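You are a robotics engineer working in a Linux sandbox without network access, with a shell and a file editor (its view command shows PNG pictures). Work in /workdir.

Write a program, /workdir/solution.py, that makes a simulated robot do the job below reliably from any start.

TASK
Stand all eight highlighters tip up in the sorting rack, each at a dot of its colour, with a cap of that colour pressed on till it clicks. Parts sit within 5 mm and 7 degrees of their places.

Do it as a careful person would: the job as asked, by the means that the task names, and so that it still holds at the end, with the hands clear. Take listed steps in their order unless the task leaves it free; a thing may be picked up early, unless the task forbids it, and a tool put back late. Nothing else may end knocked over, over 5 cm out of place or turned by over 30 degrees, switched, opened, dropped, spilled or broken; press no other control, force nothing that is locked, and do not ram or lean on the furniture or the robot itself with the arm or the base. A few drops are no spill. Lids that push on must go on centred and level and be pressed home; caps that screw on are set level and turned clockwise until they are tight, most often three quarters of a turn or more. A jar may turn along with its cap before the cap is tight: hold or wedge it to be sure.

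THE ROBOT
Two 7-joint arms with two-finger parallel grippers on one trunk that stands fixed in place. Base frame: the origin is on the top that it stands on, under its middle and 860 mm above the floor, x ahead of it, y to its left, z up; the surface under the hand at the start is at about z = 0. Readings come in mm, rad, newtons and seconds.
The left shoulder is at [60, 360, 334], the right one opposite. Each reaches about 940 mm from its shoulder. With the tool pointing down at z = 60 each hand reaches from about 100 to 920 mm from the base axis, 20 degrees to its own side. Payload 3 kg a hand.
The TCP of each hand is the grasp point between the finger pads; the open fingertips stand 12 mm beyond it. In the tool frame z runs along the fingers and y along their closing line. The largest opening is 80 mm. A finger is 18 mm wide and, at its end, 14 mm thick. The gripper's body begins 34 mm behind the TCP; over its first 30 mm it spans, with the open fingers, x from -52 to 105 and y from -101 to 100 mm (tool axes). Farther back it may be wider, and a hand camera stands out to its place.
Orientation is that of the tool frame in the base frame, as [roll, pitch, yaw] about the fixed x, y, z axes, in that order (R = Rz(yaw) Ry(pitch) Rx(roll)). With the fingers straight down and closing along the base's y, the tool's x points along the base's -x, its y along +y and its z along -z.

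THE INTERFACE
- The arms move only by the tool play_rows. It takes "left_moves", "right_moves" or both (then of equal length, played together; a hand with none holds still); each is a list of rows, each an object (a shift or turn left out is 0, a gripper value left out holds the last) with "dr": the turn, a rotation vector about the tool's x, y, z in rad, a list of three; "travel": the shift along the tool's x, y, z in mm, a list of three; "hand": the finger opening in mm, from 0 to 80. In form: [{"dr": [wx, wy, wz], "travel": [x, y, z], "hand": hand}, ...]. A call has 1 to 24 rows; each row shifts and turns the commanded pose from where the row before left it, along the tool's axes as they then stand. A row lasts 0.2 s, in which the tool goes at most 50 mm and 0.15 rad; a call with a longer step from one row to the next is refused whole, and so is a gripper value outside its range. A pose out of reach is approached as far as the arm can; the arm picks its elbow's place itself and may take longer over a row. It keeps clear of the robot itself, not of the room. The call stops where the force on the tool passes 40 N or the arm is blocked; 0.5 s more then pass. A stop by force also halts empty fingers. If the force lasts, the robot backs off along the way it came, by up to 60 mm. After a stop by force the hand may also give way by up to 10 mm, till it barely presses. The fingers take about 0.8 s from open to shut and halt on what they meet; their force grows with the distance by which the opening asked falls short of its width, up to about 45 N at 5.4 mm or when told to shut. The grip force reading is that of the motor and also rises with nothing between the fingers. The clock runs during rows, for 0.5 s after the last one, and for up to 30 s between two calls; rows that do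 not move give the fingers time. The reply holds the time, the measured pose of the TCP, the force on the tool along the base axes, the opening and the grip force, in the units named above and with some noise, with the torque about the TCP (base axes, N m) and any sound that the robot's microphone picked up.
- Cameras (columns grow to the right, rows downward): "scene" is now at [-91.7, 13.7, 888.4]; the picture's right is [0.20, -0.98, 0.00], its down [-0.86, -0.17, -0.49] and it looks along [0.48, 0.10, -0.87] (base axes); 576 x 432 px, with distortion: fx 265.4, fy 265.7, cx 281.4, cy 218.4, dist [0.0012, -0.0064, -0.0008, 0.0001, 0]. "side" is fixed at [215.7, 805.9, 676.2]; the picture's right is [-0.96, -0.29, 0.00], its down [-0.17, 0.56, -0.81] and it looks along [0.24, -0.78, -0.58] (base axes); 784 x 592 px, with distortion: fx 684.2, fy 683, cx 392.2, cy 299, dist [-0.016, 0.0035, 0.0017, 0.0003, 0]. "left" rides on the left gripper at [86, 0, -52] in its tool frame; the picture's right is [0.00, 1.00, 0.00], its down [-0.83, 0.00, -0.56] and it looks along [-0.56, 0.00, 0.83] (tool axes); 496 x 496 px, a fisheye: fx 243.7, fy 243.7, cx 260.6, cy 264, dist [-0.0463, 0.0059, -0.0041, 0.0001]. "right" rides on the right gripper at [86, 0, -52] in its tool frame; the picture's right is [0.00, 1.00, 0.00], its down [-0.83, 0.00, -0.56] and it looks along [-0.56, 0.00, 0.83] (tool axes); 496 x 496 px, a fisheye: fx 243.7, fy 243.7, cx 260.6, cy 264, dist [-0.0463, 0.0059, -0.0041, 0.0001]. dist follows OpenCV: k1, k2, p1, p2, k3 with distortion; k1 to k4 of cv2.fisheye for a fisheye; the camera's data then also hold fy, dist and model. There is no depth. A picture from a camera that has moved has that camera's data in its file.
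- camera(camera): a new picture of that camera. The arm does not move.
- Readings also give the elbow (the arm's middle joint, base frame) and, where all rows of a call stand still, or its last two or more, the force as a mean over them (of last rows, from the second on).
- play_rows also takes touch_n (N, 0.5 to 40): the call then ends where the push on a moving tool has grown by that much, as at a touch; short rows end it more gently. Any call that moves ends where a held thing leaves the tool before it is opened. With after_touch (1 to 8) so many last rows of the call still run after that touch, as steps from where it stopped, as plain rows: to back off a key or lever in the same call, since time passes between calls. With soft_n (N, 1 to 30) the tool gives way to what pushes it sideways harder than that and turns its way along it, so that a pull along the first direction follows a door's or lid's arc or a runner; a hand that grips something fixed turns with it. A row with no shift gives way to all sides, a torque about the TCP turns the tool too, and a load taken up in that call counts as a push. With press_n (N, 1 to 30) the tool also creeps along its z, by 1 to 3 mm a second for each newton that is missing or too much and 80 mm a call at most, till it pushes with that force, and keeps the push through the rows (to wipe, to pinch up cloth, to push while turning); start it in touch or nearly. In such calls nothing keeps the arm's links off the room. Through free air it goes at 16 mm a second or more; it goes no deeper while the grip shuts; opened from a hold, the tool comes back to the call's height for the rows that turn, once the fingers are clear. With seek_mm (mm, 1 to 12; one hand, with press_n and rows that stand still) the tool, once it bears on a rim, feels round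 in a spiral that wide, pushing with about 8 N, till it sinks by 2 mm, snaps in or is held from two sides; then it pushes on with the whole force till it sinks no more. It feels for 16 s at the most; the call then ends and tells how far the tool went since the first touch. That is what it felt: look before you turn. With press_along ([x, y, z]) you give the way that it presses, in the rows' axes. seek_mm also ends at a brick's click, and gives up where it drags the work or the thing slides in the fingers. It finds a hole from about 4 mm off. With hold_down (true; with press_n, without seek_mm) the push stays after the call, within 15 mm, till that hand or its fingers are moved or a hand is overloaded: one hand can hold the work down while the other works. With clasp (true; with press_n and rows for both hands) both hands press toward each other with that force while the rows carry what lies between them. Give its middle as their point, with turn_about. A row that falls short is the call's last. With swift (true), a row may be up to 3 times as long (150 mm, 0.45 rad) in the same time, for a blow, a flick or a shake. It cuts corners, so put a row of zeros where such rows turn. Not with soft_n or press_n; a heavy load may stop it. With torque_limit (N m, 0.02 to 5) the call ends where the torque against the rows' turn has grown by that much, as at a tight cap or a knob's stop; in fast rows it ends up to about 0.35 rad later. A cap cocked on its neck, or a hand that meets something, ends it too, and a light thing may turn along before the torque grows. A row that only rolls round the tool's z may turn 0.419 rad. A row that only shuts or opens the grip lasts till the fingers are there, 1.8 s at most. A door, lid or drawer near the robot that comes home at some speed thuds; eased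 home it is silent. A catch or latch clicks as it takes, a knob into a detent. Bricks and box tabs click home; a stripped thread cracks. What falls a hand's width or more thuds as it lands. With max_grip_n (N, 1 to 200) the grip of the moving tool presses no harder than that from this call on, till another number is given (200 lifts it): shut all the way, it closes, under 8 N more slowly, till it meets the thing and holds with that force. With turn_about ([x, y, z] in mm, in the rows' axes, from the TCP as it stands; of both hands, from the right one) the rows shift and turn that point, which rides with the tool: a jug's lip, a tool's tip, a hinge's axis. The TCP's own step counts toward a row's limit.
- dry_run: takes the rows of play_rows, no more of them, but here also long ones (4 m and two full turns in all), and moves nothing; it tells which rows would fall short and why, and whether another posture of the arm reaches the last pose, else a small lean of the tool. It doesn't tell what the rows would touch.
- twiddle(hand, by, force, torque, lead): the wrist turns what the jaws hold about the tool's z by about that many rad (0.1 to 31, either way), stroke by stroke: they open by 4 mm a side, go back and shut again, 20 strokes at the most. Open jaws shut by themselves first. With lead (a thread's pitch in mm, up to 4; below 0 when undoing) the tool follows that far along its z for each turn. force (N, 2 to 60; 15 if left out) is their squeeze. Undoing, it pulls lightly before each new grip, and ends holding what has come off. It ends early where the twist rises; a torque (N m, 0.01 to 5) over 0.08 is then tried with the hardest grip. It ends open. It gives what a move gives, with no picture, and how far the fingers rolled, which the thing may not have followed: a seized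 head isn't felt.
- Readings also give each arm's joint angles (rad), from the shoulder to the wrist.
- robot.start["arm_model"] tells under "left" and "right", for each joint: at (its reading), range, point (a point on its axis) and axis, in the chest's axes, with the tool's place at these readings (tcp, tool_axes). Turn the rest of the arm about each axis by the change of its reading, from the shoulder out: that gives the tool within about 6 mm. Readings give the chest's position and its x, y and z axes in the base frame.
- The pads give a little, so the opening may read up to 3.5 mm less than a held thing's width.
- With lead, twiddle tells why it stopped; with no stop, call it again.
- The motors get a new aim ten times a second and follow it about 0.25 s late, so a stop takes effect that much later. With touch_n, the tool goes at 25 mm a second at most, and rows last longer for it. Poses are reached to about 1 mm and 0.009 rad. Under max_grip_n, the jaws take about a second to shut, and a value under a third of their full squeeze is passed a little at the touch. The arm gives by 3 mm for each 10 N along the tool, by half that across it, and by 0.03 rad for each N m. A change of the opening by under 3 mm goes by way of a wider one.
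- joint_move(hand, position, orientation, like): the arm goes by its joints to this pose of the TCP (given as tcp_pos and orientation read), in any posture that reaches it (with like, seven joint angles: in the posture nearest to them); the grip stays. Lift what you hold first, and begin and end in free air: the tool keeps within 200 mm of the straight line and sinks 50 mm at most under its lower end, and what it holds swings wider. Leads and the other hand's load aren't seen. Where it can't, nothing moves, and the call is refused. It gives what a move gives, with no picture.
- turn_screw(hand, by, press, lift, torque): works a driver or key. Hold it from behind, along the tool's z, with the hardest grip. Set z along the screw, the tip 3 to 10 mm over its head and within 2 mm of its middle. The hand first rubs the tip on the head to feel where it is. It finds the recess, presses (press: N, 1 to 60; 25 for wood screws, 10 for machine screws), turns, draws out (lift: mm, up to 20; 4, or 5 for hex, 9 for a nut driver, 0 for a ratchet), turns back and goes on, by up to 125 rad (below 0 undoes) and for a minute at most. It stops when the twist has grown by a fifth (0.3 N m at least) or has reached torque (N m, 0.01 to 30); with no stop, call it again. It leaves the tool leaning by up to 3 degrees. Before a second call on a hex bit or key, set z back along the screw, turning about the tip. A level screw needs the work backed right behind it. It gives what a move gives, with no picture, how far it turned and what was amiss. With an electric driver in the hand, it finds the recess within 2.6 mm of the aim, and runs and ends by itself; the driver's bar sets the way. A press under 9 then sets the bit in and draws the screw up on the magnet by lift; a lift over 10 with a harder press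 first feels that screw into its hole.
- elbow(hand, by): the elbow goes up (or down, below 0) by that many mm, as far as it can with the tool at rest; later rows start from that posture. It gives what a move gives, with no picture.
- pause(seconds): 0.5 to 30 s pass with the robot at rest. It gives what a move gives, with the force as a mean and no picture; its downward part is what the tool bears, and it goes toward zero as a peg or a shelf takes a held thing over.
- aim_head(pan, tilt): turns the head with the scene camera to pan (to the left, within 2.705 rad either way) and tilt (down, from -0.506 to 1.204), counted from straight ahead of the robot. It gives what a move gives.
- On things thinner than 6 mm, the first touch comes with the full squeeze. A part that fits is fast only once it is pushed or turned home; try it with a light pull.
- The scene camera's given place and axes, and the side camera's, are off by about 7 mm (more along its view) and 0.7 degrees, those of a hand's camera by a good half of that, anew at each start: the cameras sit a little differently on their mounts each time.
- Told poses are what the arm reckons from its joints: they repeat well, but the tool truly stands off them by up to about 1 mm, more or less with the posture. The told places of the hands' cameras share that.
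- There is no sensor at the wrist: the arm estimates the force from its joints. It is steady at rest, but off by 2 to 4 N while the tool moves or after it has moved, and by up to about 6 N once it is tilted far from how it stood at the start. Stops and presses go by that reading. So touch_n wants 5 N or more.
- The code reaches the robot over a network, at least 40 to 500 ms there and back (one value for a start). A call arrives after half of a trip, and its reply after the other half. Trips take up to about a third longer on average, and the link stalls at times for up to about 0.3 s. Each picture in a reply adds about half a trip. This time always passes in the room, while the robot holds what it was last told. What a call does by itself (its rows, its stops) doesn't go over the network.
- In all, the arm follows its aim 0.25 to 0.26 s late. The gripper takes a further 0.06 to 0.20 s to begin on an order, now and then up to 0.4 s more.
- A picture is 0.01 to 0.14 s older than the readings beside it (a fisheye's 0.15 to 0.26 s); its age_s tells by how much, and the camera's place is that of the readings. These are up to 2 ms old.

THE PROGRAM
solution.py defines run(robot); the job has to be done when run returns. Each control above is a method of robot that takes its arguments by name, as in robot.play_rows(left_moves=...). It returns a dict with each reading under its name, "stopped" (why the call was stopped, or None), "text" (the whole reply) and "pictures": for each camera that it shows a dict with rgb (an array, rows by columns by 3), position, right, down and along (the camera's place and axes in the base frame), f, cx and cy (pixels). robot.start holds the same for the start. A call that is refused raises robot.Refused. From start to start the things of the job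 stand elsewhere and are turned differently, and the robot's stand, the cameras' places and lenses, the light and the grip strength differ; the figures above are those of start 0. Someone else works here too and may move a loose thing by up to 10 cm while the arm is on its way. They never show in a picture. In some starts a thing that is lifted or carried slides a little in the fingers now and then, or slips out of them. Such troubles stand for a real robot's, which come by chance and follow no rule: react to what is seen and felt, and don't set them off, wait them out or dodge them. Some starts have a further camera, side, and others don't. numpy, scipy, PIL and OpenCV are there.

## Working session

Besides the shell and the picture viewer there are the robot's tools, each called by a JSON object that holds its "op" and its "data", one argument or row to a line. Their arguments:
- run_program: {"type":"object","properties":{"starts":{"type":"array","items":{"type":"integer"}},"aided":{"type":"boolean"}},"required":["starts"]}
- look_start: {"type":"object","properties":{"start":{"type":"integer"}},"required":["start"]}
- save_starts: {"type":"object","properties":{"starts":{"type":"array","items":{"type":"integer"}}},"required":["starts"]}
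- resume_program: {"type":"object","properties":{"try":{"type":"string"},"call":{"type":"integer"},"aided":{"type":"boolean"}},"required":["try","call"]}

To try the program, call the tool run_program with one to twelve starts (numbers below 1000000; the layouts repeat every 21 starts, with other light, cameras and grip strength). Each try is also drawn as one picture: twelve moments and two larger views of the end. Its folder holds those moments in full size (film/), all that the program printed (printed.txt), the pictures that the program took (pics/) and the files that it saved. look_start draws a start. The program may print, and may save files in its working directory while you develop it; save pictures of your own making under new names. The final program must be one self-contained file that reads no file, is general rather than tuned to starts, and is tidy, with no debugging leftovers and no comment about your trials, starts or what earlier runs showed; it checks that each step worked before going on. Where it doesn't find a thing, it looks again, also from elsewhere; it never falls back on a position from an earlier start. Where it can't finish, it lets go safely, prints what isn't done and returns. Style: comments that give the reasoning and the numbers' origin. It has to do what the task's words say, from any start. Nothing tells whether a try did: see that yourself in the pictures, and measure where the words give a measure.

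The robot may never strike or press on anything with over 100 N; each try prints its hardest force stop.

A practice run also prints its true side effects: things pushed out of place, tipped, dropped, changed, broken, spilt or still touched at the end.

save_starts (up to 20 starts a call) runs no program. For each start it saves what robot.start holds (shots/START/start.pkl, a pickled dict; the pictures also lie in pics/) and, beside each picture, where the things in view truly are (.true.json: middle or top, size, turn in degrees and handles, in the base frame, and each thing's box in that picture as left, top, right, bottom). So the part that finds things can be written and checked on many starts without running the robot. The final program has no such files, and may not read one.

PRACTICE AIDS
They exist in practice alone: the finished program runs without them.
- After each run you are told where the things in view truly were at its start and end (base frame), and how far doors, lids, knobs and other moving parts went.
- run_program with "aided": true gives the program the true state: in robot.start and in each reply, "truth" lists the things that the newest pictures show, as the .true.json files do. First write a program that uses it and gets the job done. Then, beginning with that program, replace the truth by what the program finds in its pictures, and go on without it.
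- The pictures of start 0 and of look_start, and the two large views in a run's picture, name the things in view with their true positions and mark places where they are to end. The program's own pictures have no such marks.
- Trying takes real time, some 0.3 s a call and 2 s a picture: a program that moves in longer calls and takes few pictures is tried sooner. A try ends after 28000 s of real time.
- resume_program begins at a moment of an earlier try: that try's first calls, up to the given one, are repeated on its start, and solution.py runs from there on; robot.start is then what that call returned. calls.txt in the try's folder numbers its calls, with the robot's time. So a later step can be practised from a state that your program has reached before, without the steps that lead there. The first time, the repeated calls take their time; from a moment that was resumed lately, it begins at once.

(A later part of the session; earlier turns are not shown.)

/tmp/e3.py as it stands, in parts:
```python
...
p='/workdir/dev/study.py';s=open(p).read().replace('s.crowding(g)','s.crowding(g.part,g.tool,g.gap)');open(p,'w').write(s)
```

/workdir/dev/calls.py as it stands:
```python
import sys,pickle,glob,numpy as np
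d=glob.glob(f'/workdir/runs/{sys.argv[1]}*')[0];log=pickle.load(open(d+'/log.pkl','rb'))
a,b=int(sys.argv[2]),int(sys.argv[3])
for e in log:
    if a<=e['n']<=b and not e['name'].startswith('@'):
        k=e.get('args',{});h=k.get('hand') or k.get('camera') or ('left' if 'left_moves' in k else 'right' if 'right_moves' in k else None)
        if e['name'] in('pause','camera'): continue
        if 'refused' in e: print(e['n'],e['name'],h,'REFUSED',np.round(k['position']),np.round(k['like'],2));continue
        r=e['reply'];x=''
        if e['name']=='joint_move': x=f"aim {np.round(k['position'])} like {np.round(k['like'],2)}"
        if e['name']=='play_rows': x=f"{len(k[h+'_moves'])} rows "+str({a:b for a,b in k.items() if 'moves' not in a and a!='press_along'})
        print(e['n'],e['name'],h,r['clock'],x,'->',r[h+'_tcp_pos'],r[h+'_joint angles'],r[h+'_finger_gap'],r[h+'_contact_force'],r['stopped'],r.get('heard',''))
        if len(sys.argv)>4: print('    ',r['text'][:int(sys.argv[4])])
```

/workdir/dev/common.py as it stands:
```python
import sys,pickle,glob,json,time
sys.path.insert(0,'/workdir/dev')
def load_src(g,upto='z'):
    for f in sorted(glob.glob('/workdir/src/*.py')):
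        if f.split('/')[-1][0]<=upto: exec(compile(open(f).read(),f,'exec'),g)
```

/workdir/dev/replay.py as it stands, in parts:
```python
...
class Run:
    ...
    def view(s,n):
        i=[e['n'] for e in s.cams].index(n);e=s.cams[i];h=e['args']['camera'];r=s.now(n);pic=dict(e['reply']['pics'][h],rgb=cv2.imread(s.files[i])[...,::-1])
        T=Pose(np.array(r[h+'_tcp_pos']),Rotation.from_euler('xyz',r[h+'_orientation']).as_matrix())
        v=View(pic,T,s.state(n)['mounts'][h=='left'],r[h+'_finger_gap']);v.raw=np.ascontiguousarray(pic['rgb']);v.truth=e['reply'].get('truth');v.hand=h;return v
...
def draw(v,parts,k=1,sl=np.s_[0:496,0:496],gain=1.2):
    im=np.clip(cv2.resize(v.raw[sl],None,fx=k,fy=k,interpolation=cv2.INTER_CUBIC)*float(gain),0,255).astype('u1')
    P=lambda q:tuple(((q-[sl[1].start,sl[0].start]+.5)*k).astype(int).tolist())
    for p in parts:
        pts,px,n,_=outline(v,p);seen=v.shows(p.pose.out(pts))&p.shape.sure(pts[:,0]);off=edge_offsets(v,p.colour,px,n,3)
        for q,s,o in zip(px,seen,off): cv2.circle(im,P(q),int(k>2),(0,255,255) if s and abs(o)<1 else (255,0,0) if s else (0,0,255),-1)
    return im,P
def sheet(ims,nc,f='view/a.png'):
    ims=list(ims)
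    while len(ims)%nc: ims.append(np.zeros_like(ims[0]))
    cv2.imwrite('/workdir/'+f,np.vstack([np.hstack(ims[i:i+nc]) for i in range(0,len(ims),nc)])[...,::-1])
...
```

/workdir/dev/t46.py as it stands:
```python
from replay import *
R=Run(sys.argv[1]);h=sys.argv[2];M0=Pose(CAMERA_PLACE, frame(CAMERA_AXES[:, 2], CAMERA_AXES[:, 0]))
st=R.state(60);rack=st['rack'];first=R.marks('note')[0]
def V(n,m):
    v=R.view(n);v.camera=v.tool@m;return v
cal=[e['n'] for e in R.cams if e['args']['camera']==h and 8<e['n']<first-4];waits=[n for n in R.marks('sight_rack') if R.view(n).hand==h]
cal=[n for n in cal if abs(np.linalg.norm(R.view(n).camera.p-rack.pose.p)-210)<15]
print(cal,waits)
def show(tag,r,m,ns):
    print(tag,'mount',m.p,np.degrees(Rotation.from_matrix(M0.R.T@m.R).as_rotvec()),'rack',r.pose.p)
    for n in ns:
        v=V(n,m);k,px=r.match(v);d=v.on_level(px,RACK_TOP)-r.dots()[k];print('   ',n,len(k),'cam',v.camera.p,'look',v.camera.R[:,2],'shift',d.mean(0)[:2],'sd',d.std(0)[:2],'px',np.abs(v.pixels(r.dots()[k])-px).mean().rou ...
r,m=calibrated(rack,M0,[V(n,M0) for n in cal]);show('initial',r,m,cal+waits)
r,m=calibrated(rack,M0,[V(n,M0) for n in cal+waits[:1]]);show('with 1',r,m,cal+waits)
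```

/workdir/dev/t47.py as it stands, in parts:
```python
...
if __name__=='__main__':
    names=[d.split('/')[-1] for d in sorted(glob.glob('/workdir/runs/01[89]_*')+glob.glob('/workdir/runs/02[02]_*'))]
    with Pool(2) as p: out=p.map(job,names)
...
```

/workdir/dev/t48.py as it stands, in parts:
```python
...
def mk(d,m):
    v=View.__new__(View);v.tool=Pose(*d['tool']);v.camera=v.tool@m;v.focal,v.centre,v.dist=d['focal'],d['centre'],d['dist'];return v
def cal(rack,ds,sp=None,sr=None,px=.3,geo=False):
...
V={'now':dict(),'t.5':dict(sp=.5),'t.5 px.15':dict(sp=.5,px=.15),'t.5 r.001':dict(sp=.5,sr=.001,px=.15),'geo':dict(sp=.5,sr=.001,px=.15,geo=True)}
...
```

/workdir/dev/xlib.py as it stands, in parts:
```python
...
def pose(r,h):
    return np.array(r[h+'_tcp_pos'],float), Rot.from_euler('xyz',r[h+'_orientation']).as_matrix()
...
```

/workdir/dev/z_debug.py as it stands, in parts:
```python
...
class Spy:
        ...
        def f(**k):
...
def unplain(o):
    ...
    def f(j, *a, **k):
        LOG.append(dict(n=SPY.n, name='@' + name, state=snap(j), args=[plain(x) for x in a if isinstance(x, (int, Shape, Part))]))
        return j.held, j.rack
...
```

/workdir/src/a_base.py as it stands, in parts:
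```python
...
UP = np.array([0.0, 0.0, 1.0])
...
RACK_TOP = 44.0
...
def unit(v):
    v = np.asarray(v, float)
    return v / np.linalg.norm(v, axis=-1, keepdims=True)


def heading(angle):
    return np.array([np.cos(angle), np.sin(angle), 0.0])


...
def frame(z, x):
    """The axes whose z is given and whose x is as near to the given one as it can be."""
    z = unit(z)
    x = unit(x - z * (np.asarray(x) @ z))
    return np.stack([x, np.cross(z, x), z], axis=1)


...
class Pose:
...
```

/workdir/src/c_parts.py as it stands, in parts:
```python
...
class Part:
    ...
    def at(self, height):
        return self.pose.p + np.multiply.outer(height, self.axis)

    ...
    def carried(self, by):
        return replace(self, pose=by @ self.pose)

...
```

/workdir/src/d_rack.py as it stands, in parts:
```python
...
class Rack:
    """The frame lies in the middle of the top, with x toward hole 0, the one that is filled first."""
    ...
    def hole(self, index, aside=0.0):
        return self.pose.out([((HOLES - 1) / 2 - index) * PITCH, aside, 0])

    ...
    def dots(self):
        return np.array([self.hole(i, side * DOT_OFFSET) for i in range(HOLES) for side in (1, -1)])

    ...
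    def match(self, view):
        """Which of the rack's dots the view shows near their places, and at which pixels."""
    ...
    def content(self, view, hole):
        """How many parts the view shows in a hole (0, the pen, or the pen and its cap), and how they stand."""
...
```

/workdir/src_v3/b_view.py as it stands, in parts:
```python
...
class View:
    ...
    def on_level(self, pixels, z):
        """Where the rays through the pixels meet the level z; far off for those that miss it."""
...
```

```bash
cd /workdir && head -5 runs/023_start116/printed.txt | cut -c1-170;  grep -v "recover\|On the way\|Hole 7: no free way" runs/023_start116/printed.txt | cut -c1-170 | sed -n 63,90p; python dev/calls.py 023_start116 484 495 | cut -c1-300; python dev/calls.py 023_start116 544 553 | cut -c1-300
```

```text
[7 8s] rack found
[22 34s] cal True right [86.6, -1.5, -50.1] [-0.4, -0.3, 0.2] rack [516.1, -120.1] -45.0
[39 60s] cal True left [89.9, -1.5, -54.2] [-0.1, 0.3, -0.2] rack [516.4, -120.2] -45.0
[39 60s] search ['rp', 'yp', 'gp', 'pp', 'rc', 'yc', 'gc', 'pc']
[51 77s] surveyed 16 parts
[462 765s] green cap r [210, 179] h26 l0.08 g34
[483 802s] purple pen l [284, -134] h103 l0.0 g35 k0.5 B
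   held d[-0.7, 6.4, 7.6] a6.9 sh0.92 gap12.6 err[-0.0, 0.6, -0.4]
[495 819s] lay down purple pen
[503 833s] purple pen r [270, 0] h85 l0.17 g24
  REFUSED 516 joint_move it found no way there; nothing moved
   foot [-0.2, -0.6, 41.9] F [-0.6, 0.4, -0.4]  stopped in row 11 (right hand): the force on the tool change
   foot [1.4, -0.4, 43.3] F [0.1, -0.5, 0.6]  stopped in row 6 (right hand): the force on the tool changed
[530 879s] search ['pc']
[543 902s] red pen l [82, -20] h103 l0.42 g55 k0.9
  stopped 551 play_rows stopped in row 4 (left hand): the held thing left the tool; the commanded pose is now the measured one
Hole 7: stopped in row 4 (left hand): the held thing left the tool; the commanded pose is now the measured one
[557 929s] purple cap l [-80, -89] h24 l0.42 g34 B
[561 945s] purple cap l [-80, -89] h12 l0.3 g47 k-0.5 B
[564 961s] purple cap l [-80, -89] h12 l0.3 g71 k-0.9 B
[567 978s] purple cap l [-80, -89] h42 l0.42 g47 k-0.5 B
[570 994s] purple cap l [-80, -89] h24 l0.42 g34 B
[573 1012s] purple cap l [-80, -89] h12 l0.3 g47 k-0.5 B
[576 1028s] purple cap l [-80, -89] h12 l0.3 g71 k-0.9 B
[579 1044s] purple cap l [-80, -89] h42 l0.42 g47 k-0.5 B
[582 1061s] purple cap l [-80, -89] h24 l0.42 g34 B
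[585 1078s] purple cap l [-80, -89] h12 l0.3 g47 k-0.5 B
[588 1094s] purple cap l [-80, -89] h12 l0.3 g71 k-0.9 B
[591 1110s] purple cap l [-80, -89] h42 l0.42 g47 k-0.5 B
[594 1127s] purple cap l [-80, -89] h24 l0.42 g34 B
[597 1144s] purple cap l [-80, -89] h12 l0.3 g47 k-0.5 B
[600 1160s] purple cap l [-80, -89] h12 l0.3 g71 k-0.9 B
[603 1176s] purple cap l [-80, -89] h42 l0.42 g47 k-0.5 B
484 joint_move right 805.1 aim [ 450. -500.  520.] like [-0.14 -0.45 -0.16  2.04 -0.07  1.55 -0.28] -> [449.9, -500.1, 520.0] [-0.133, -0.447, -0.161, 2.037, -0.07, 1.545, -0.278] 30.1 [0.6, -1.5, -1.4] None 
485 play_rows left 806.3 2 rows {} -> [450.0, 500.0, 519.2] [-0.173, -0.443, -0.133, 2.037, -0.054, 1.546, -0.293] 35.2 [-0.2, 0.2, -0.8] None 
486 joint_move left 808.0 aim [548. 144. 376.] like [ 0.35 -0.07  0.1   2.03 -0.11  1.18 -0.47] -> [547.1, 143.8, 375.8] [0.319, -0.072, 0.129, 2.039, -0.108, 1.182, -0.475] 35.2 [1.1, 0.3, -0.4] None 
487 joint_move left 809.8 aim [ 254. -158.  113.] like [ 0.92  0.38  0.29  2.21 -0.19  0.58 -0.62] -> [254.3, -158.0, 113.1] [0.909, 0.382, 0.293, 2.204, -0.204, 0.581, -0.606] 35.2 [-0.3, -0.7, -0.3] None 
490 play_rows left 812.3 3 rows {} -> [254.4, -158.2, 38.3] [0.953, 0.559, 0.232, 2.171, -0.29, 0.442, -0.546] 35.2 [0.2, -1.3, 0.7] None 
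491 play_rows left 814.7 9 rows {'touch_n': 7} -> [255.5, -157.7, 13.3] [0.967, 0.62, 0.209, 2.155, -0.316, 0.387, -0.538] 35.2 [1.3, 0.1, -0.4] None 
492 play_rows left 815.9 2 rows {} -> [255.5, -157.7, 13.1] [0.967, 0.621, 0.209, 2.155, -0.316, 0.386, -0.538] 12.6 [1.2, -0.2, -0.9] None 
493 play_rows left 817.7 6 rows {} -> [254.8, -158.3, 143.0] [0.859, 0.319, 0.347, 2.211, -0.176, 0.63, -0.635] 12.6 [1.6, -0.3, -1.9] None 
544 play_rows left 904.3 2 rows {} -> [206.8, -14.0, 132.9] [0.773, 0.194, 0.192, 2.429, 0.644, 1.093, 0.489] 54.4 [-0.7, -0.3, -0.7] None 
545 joint_move left 909.4 aim [ 77. -61. 116.] like [ 0.99  0.22  0.46  2.41  0.17  0.89 -2.69] -> [77.1, -60.8, 116.1] [0.951, 0.227, 0.494, 2.412, 0.155, 0.89, -2.679] 54.4 [-0.1, 1.1, -1.8] None 
548 play_rows left 912.2 4 rows {} -> [76.5, -60.6, 40.2] [1.011, 0.438, 0.422, 2.391, 0.068, 0.712, -2.644] 54.4 [0.2, 0.9, -0.3] None 
549 play_rows left 914.6 9 rows {'touch_n': 7} -> [76.8, -61.3, 16.5] [1.023, 0.506, 0.403, 2.372, 0.038, 0.663, -2.63] 54.4 [0.6, 0.2, 2.0] None 
550 play_rows left 916.4 2 rows {} -> [77.0, -61.3, 16.8] [1.028, 0.503, 0.4, 2.374, 0.031, 0.66, -2.623] 8.2 [1.1, 1.1, 1.1] None 
551 play_rows left 917.7 6 rows {} -> [76.4, -61.0, 73.2] [0.963, 0.344, 0.478, 2.412, 0.086, 0.771, -2.639] 0.0 [0.0, 1.1, 0.2] stopped in row 4 (left hand): the held thing left the tool; the commanded pose is now the measured one 
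552 play_rows left 919.1 2 rows {} -> [76.5, -60.8, 72.0] [0.965, 0.347, 0.476, 2.412, 0.084, 0.768, -2.639] 30.0 [-0.3, -0.3, 0.6] None 
553 play_rows left 921.7 9 rows {} -> [76.2, -61.5, 172.8] [0.906, 0.08, 0.548, 2.402, 0.209, 1.026, -2.693] 30.0 [1.4, 0.5, 0.5] None 
```

```bash
cd /workdir && cat > dev/t52.py <<'E'
from replay import *
R=Run(sys.argv[1]);L=R.log;ims=[]
for i,e in enumerate(L):
    if e['name']=='@sight_hole' and e['state']['held'] is not None and e['n'] in range(int(sys.argv[2]),int(sys.argv[3])):
        st={k:unplain(e['state'][k]) for k in('rack','held','done')};h=e['state']['arm'];hole=e['args'][0];v=R.view(e['n'])
        r=next(f['reply'] for f in L[i+1:] if f['name']=='play_rows' and 'touch_n' in f['args'])
        T=Pose(np.array(r[h+'_tcp_pos']),Rotation.from_euler('xyz',r[h+'_orientation']).as_matrix());p=st['held'].carried(T);H=st['rack'].hole(hole)
        cnt,pen=st['rack'].content(v,hole)
        tc=min(r['truth'],key=lambda t:np.linalg.norm(np.array(t['centre'])-p.middle));tp=min((t for t in v.truth if 'cap' not in t['name']),key=lambda t:np.linalg.norm(np.array(t['centre'])-H))
        print(e['n'],h,hole,'ahead',unit(T.R[:,2]*[1,1,0]),'cam',v.camera.p,'\n   hole',H,'nib',None if pen is None else pen.at(129),'true pen',tp['centre'],tp['tilt'],'\n   held mid',p.middle,'foot',p.pose.p,'true',tc['centre'],tc['yaw'],tc['tilt'],'gap',r[h+'_finger_gap'])
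        k,px=st['rack'].match(v);print('   dots',k,(v.on_level(px,RACK_TOP)-st['rack'].dots()[k])[:,:2].ravel())
        im,P=draw(v,[st['held'].carried(v.tool)]+([pen] if pen else []),1.5);ims.append(im)
sheet(ims,2)
E
python dev/t52.py 023_start116 140 162
```

```text
151 right 1 ahead [ 0.71 -0.7  -0.  ] cam [ 387.79 -120.94  274.77] 
   hole [ 579.9  -179.16   44.  ] nib [ 581.54 -179.86  136.94] true pen [577.0, -180.0, 72.0] 0 
   held mid [ 582.07 -179.7   155.69] foot [ 582.08 -179.68  131.69] true [579.0, -182.0, 154.0] -47.0 0 gap 19.3
   dots [4 2 3 1] [ 0.04  0.18  0.27  0.2  -0.18 -0.22 -0.18 -0.15]
158 right 1 ahead [ 0.71 -0.71 -0.  ] cam [ 390.32 -119.81  274.53] 
   hole [ 578.48 -179.17   44.  ] nib [ 580.5  -179.82  137.02] true pen [577.0, -180.0, 72.0] 0 
   held mid [ 580.98 -179.5   154.66] foot [ 580.89 -179.47  130.66] true [579.0, -182.0, 154.0] -47.0 1 gap 19.3
   dots [4 2 3 1] [-0.13  0.14  0.02  0.11 -0.1  -0.17  0.25 -0.05]
```

View /workdir/view/a.png

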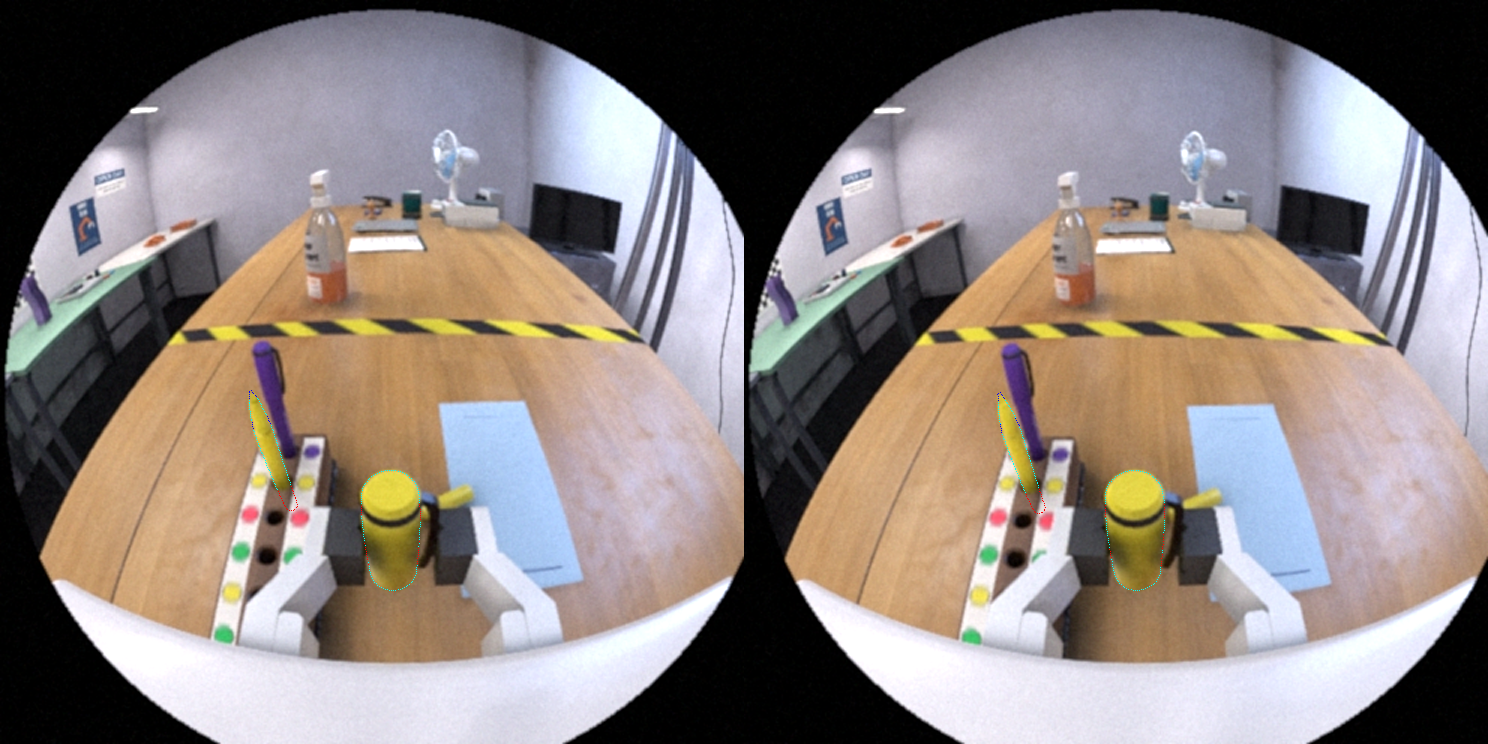

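```bash
cd /workdir && sed -i "s/02\[02\]_\*/02[023]_*/" dev/t47.py && python dev/t47.py > /dev/null && cat > dev/t49.py <<'E'
from t48 import *
from multiprocessing import Pool
def job(o):
    rows=[]
    l11=abs(o['rack'][0][0]-516)<3
    true=Rack(Pose(np.r_[(516.4,-120.2) if l11 else np.round(o['rack'][0][:2],-1),44],frame(UP,heading(-np.pi/4 if l11 else -np.pi/2))),COL)
    for h in('left','right'):
        W=[d for d in o[h] if d['kind']=='wait'][:3];row=[]
        if not W or '42007' in o['name'] or o['name']+h=='020_start18right': continue
        for k,nw,kinds in((V['now'],0,('cal',)),(V['t.5 px.15'],0,('cal',)),(V['t.5 px.15'],0,('cal','find','note')),(V['now'],1,('cal',)),(V['t.5 px.15'],1,('cal',)),(dict(sp=.3,px=.15),1,('cal',)),(dict(sp=.3,sr=.001,px=.1),0,('cal',)),(dict(sp=.3,sr=.001,px=.1),1,('cal',))):
            r,m,g,res=cal(Rack(Pose(*o['rack']),COL),[d for d in o[h] if d['kind'] in kinds]+W[:nw],**k)
            row.append(np.linalg.norm(np.median([(mk(d,m).on_level(d['px'],RACK_TOP)-true.dots()[d['k']]).mean(0)[:2] for d in W],0)))
        rows.append(row)
        if max(row)>1.3: print(o['name'],h,np.array(row),[d['done'] for d in W],flush=True)
    return rows
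if __name__=='__main__':
    with Pool(2) as p: rows=np.array(sum(p.map(job,D),[]))
    print(np.sqrt((rows**2).mean(0)),rows.max(0))
E
OMP_NUM_THREADS=1 python dev/t49.py; sed -i 's/^r,m=calibrated(rack,M0,\[V(n,M0) for n in cal\]);show/waits=waits[:7]\n&/' dev/t46.py; python dev/t46.py 023_start116 right
```

```text
019_start31504 left [0.91 1.44 1.43 1.1  1.27 1.24 1.31 1.09] [0, 3, 4]
018_start3155 left [1.13 1.11 1.09 1.17 0.98 1.04 1.38 1.16] [0, 1, 2]
019_start73512 right [0.93 1.31 1.31 0.54 1.4  1.36 1.37 1.27] [6, 7, 8]
020_start15 right [1.54 0.47 0.55 0.57 0.42 0.46 0.54 0.48] [0, 6, 8]
023_start106 left [2.09 1.93 1.81 1.59 1.71 1.65 2.28 1.76] [1, 5, 8]
022_start10 right [3.03 0.89 0.84 0.74 0.63 0.66 0.84 0.58] [0, 1, 2]
023_start116 right [1.19 2.79 3.05 2.29 2.26 2.19 2.41 1.87] [0, 1, 3]
[0.85 0.78 0.77 0.61 0.65 0.63 0.77 0.61] [3.03 2.79 3.05 2.29 2.26 2.19 2.41 1.87]
[10, 13, 16, 19, 22] [68, 88, 151, 158, 189, 241, 268, 331, 416, 422, 456, 477, 520]
initial mount [ 86.56  -1.53 -50.07] [-0.38 -0.3   0.21] rack [ 516.09 -120.08   44.  ]
    10 16 cam [ 512.1  -110.44  252.12] look [-0.17  0.18 -0.97] shift [ 0.14 -0.15] sd [0.07 0.1 ] px 0.13
    13 16 cam [ 652.21 -128.52  202.81] look [-0.84  0.08 -0.54] shift [-1.31 -0.76] sd [0.16 0.2 ] px 1.03
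    16 16 cam [ 514.64 -137.6   250.99] look [-0.01 -0.2  -0.98] shift [-0.37  0.48] sd [0.13 0.28] px 0.47
    19 16 cam [508.92  -1.31 216.94] look [ 0.03 -0.29 -0.96] shift [ 0.49 -0.71] sd [0.29 0.38] px 0.49
    22 16 cam [ 382.96 -126.87  202.11] look [ 0.84  0.04 -0.53] shift [0.59 0.27] sd [0.25 0.12] px 0.4
    68 8 cam [544.98 -19.54 247.56] look [ 0.51 -0.51 -0.69] shift [ 1.53 -0.47] sd [0.48 0.37] px 0.98
    88 2 cam [ 411.53 -144.97  275.41] look [ 0.57 -0.54 -0.62] shift [2.73 1.33] sd [0.1  0.24] px 1.37
    151 4 cam [ 387.79 -120.94  274.77] look [ 0.56 -0.54 -0.63] shift [3.69 1.02] sd [0.19 0.19] px 1.76
    158 4 cam [ 390.32 -119.81  274.53] look [ 0.56 -0.54 -0.62] shift [2.29 1.02] sd [0.14 0.12] px 1.15
    189 5 cam [524.92   0.68 281.25] look [ 0.51 -0.49 -0.7 ] shift [0.38 0.48] sd [0.12 0.05] px 0.28
    241 10 cam [366.26 -93.11 240.59] look [ 0.55 -0.55 -0.63] shift [2.52 1.17] sd [0.33 0.25] px 1.39
    268 5 cam [492.97  32.01 274.69] look [ 0.57 -0.54 -0.62] shift [ 2.17 -0.07] sd [0.29 0.24] px 1.09
with 1 mount [ 86.32  -1.39 -50.05] [-0.38 -0.28  0.16] rack [ 516.2  -119.96   44.  ]
    10 16 cam [ 511.85 -110.38  252.03] look [-0.18  0.18 -0.97] shift [-0.21 -0.21] sd [0.06 0.08] px 0.19
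    13 16 cam [ 651.97 -128.63  202.89] look [-0.84  0.08 -0.54] shift [-1.71 -0.98] sd [0.16 0.23] px 1.34
    16 16 cam [ 514.76 -137.82  250.89] look [-0.01 -0.2  -0.98] shift [-0.36  0.15] sd [0.14 0.31] px 0.36
    19 16 cam [508.77  -1.19 216.75] look [ 0.03 -0.29 -0.96] shift [ 0.22 -0.58] sd [0.23 0.31] px 0.31
    22 16 cam [ 383.18 -126.71  202.19] look [ 0.84  0.04 -0.53] shift [0.76 0.29] sd [0.29 0.14] px 0.48
    68 8 cam [544.86 -19.62 247.32] look [ 0.51 -0.51 -0.69] shift [ 1.2  -0.72] sd [0.44 0.37] px 0.79
    88 2 cam [ 411.44 -145.06  275.17] look [ 0.57 -0.54 -0.62] shift [2.06 1.  ] sd [0.08 0.23] px 1.04
    151 4 cam [ 387.69 -121.03  274.53] look [ 0.56 -0.54 -0.63] shift [3.05 0.75] sd [0.18 0.16] px 1.45
    158 4 cam [ 390.22 -119.9   274.29] look [ 0.56 -0.54 -0.62] shift [1.66 0.74] sd [0.12 0.1 ] px 0.83
    189 5 cam [524.81   0.61 281.02] look [ 0.51 -0.49 -0.7 ] shift [0.02 0.22] sd [0.1  0.05] px 0.11
    241 10 cam [366.16 -93.2  240.35] look [ 0.55 -0.55 -0.63] shift [1.91 0.95] sd [0.26 0.21] px 1.06
    268 5 cam [492.87  31.91 274.45] look [ 0.57 -0.54 -0.62] shift [ 1.8  -0.33] sd [0.26 0.24] px 0.91
```

```bash
cd /workdir && wc -l src/*.py && cat src/a_base.py src/b_view.py
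```

```text
  112 src/a_base.py
   96 src/b_view.py
  241 src/c_parts.py
  122 src/d_rack.py
  198 src/e_arm.py
  230 src/f_plan.py
  640 src/g_job.py
 1639 total
"""Stand eight highlighters tip up in the sorting rack and click a cap onto each.

A part is gripped across its body from above, its top toward the hand's camera. A quarter turn of the
hand then stands it upright, with the camera looking down along it at the rack. The hand comes in along
the row of holes, so the rack is filled from its far end, pen and cap in turn: what already stands is
then always beyond the fingertips.

Lengths are in mm, angles in rad, and places in the base frame unless a comment says otherwise.
"""
from dataclasses import dataclass, replace
from functools import partial
from itertools import combinations, islice, product
from typing import NamedTuple

import cv2
import numpy as np
from scipy.optimize import least_squares
from scipy.spatial.transform import Rotation

UP = np.array([0.0, 0.0, 1.0])
ALL_ROUND = np.arange(8) * np.pi / 4
COLOURS = ("red", "yellow", "green", "purple")

# The rack, as measured with the hand's camera and by touch: a block with one row of holes and a
# coloured dot on either side of each hole. Its half size takes in the foot that stands out around it.
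HOLES = 8
PITCH = 34.0
DOT_OFFSET = 20.5
DOT_RADIUS = 7.5
RACK_TOP = 44.0
HOLE_FLOOR = 8.0
CAP_SEAT = 104.0  # the level of a cap's mouth once it has clicked onto a standing pen
RACK_HALF = np.array([143.0, 36.0])

# The hand's camera in the tool's frame, from the robot's description; columns: right, down, along.
CAMERA_PLACE = np.array([86.0, 0.0, -52.0])
CAMERA_AXES = np.array([[0.0, -0.8275, -0.5615], [1.0, 0.0, 0.0], [0.0, -0.5615, 0.8275]])
FIELD = 1.06  # the fisheye's circle ends a little beyond this angle from its axis


# ---------------------------------------------------------------------------------------------- geometry

def unit(v):
    v = np.asarray(v, float)
    return v / np.linalg.norm(v, axis=-1, keepdims=True)


def heading(angle):
    return np.array([np.cos(angle), np.sin(angle), 0.0])


def spin(vector):
    return Rotation.from_rotvec(vector).as_matrix()


def frame(z, x):
    """The axes whose z is given and whose x is as near to the given one as it can be."""
    z = unit(z)
    x = unit(x - z * (np.asarray(x) @ z))
    return np.stack([x, np.cross(z, x), z], axis=1)


def apply(R, v):
    """Matrices times vectors, for stacks of either."""
    return np.einsum("...ij,...j->...i", R, v)


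def angle_about(axis, a, b):
    return np.arctan2(np.cross(a, b) @ axis, (a * b).sum(-1) - (a @ axis) * (b @ axis))


def segment_distance(points, a, b):
    along = np.clip((points - a) @ (b - a) / ((b - a) @ (b - a)), 0, 1)
    return np.linalg.norm(points - a - along[..., None] * (b - a), axis=-1)


def half_widths(points):
    """Of a flat patch of points, the narrow and the wide one; for a disc both are its radius."""
    return 2 * np.sqrt(np.abs(np.linalg.eigvalsh(np.cov(points[:, :2].T))))


def through_box(eye, points, corner, opposite):
    """Whether the lines of sight from the eye to the points pass through an axis-aligned box."""
    sight = points - eye + 1e-9
    a, b = (np.asarray(corner) - eye) / sight, (np.asarray(opposite) - eye) / sight
    return np.maximum(np.minimum(a, b).max(-1), 0) < np.minimum(np.maximum(a, b).min(-1), 1)


@dataclass(frozen=True, eq=False)
class Pose:
    p: np.ndarray
    R: np.ndarray

    def out(self, points):
        """From this frame to the one that it is given in."""
        return np.asarray(points, float) @ self.R.T + self.p

    def into(self, points):
        return (np.asarray(points, float) - self.p) @ self.R

    def shifted(self, by):
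        return Pose(self.p + by, self.R)

    def inverse(self):
        return Pose(-self.R.T @ self.p, self.R.T)

    def __matmul__(self, other):
        return Pose(self.out(other.p), self.R @ other.R)

    def distance(self, other):
        """In mm; a turn counts by how far it moves the hand's corners, 100 mm out."""
        return np.linalg.norm(self.p - other.p) + 100 * Rotation.from_matrix(self.R.T @ other.R).magnitude()


# ------------------------------------------------------------------------------------------------ vision

class View:
    """A picture from a hand's fisheye camera, with the parts' colours picked out."""

    def __init__(self, picture, tool, mount, gap):
        self.tool, self.camera, self.gap = tool, tool @ mount, gap
        self.focal = np.array([picture["f"], picture.get("fy", picture["f"])])
        self.centre = np.array([picture["cx"], picture["cy"]])
        self.dist = picture["dist"]
        self.rgb = cv2.GaussianBlur(np.asarray(picture["rgb"], np.float32), (0, 0), 0.6)
        red, green, blue = np.moveaxis(self.rgb, 2, 0)
        self.light = red + green + blue

        # Wood, white, grey and black, in light or shadow, all lie in one plane of colour space. The
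        # distance from that plane (the tint) is positive for red and purple, negative for yellow and
        # green, and a highlight does not change it. The plane is fitted anew for each colour cast.
        pixels = self.rgb[::6, ::6].reshape(-1, 3)
        pixels = pixels[(pixels.sum(1) > 120) & (pixels.max(1) < 245)]
        weights = np.array([0.55, 0.45])
        for tolerance in (0.06, 0.03, 0.02):
            plain = pixels[np.abs(pixels[:, ::2] @ weights - pixels[:, 1]) < tolerance * pixels[:, 1]]
            if len(plain) > 200:
                weights = np.linalg.lstsq(plain[:, ::2], plain[:, 1], rcond=None)[0]
        self.tint = (weights[0] * red + weights[1] * blue - green).astype(np.float32)

        # The limits lie at about 0.4 of each colour's own share of tint, clear of the rack's brown (0.04).
        share = self.tint / (self.light + 40)
        greens = (share < -0.10) & (green > 1.25 * red)
        green_fringe = cv2.dilate(greens.astype(np.uint8), np.ones((5, 5), np.uint8)) > 0
        masks = {"red": (share > 0.095) & (red > 1.25 * blue),
                 "yellow": (share < -0.045) & (green > 1.25 * blue) & ~green_fringe,
                 "green": greens,
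                 "purple": (share > 0.055) & (blue > red)}
        self.masks = {colour: mask.astype(np.float32) for colour, mask in masks.items()}

    def pixels(self, points):
        x, y, z = np.moveaxis(self.camera.into(points), -1, 0)
        r = np.hypot(x, y) + 1e-9
        angle = np.arctan2(r, z)
        scale = angle * np.polyval(np.r_[self.dist[::-1], 1], np.minimum(angle, 1.3) ** 2) / r
        return np.stack([x * scale, y * scale], -1) * self.focal + self.centre

    def on_level(self, pixels, z):
        """Where the rays through the pixels meet the level z; far off for those that miss it."""
        flat = (pixels - self.centre) / self.focal
        r = np.linalg.norm(flat, axis=-1, keepdims=True) + 1e-9
        angle = r
        for _ in range(5):
            angle = r / np.polyval(np.r_[self.dist[::-1], 1], np.minimum(angle, 1.3) ** 2)
        rays = np.concatenate([flat / r * np.sin(angle), np.cos(angle)], -1) @ self.camera.R.T
        return self.camera.p + rays * (z - self.camera.p[2]) / np.minimum(rays[..., 2:], -1e-3)

    def sample(self, image, pixels):
        return cv2.remap(image, pixels.astype(np.float32), None, cv2.INTER_LINEAR)

    def tint_of(self, colour, pixels, strict=True):
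        """How much of the colour there is at the pixels: the tint, if strict without the other colour of its sign."""
        sign, other = {"red": (1, "purple"), "purple": (1, "red"),
                       "yellow": (-1, "green"), "green": (-1, "yellow")}[colour]
        tint = np.maximum(sign * self.sample(self.tint, pixels), 0)
        return tint * (1 - self.sample(self.masks[other], pixels)) if strict else tint

    def share_of(self, colour, points):
        """At what share of the points the picture has the colour."""
        return float(self.sample(self.masks[colour], self.pixels(points)[None]).mean())

    def shows(self, points):
        """Which of the points lie in the lens's circle and are not behind the fingers or the hand."""
        seen = unit(self.camera.into(points))[..., 2] > np.cos(FIELD)
        seen &= ((self.pixels(points) > 3) & (self.pixels(points) < np.array(self.tint.shape[::-1]) - 4)).all(-1)
        eye, points = self.tool.into(self.camera.p), self.tool.into(points)
        boxes = [((-30, -104, -90), (24, 104, -32))]
        for side in (1, -1):
            boxes += [((-10, side * (self.gap / 2 + 0.5), -11), (10, side * (self.gap / 2 + 16), 13)),
                      ((-12, side * (self.gap / 2 + 3), -34), (12, side * (self.gap / 2 + 29), -7))]
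        for corner, opposite in boxes:
            seen &= ~through_box(eye, points, corner, opposite)
        return seen

    def mm_per_pixel(self, point):
        """On a level surface at the point; a slanting view makes it coarser."""
        distance, height = np.linalg.norm(self.camera.p - point), max(self.camera.p[2] - point[2], 1)
        return float(distance / self.focal[0] * np.sqrt(distance / height))

    def blobs(self, colour, least):
        """The pixels of each patch of a colour; the closing joins what a black ring or lettering parts."""
        mask = cv2.morphologyEx(self.masks[colour].astype(np.uint8), cv2.MORPH_CLOSE, np.ones((3, 3), np.uint8))
        count, labels, stats, _ = cv2.connectedComponentsWithStats(mask)
        for i in range(1, count):
            left, top, width, height, area = stats[i]
            if area >= least:
                rows, columns = np.nonzero(labels[top:top + height, left:left + width] == i)
                yield np.stack([columns + left, rows + top], 1).astype(float)
```

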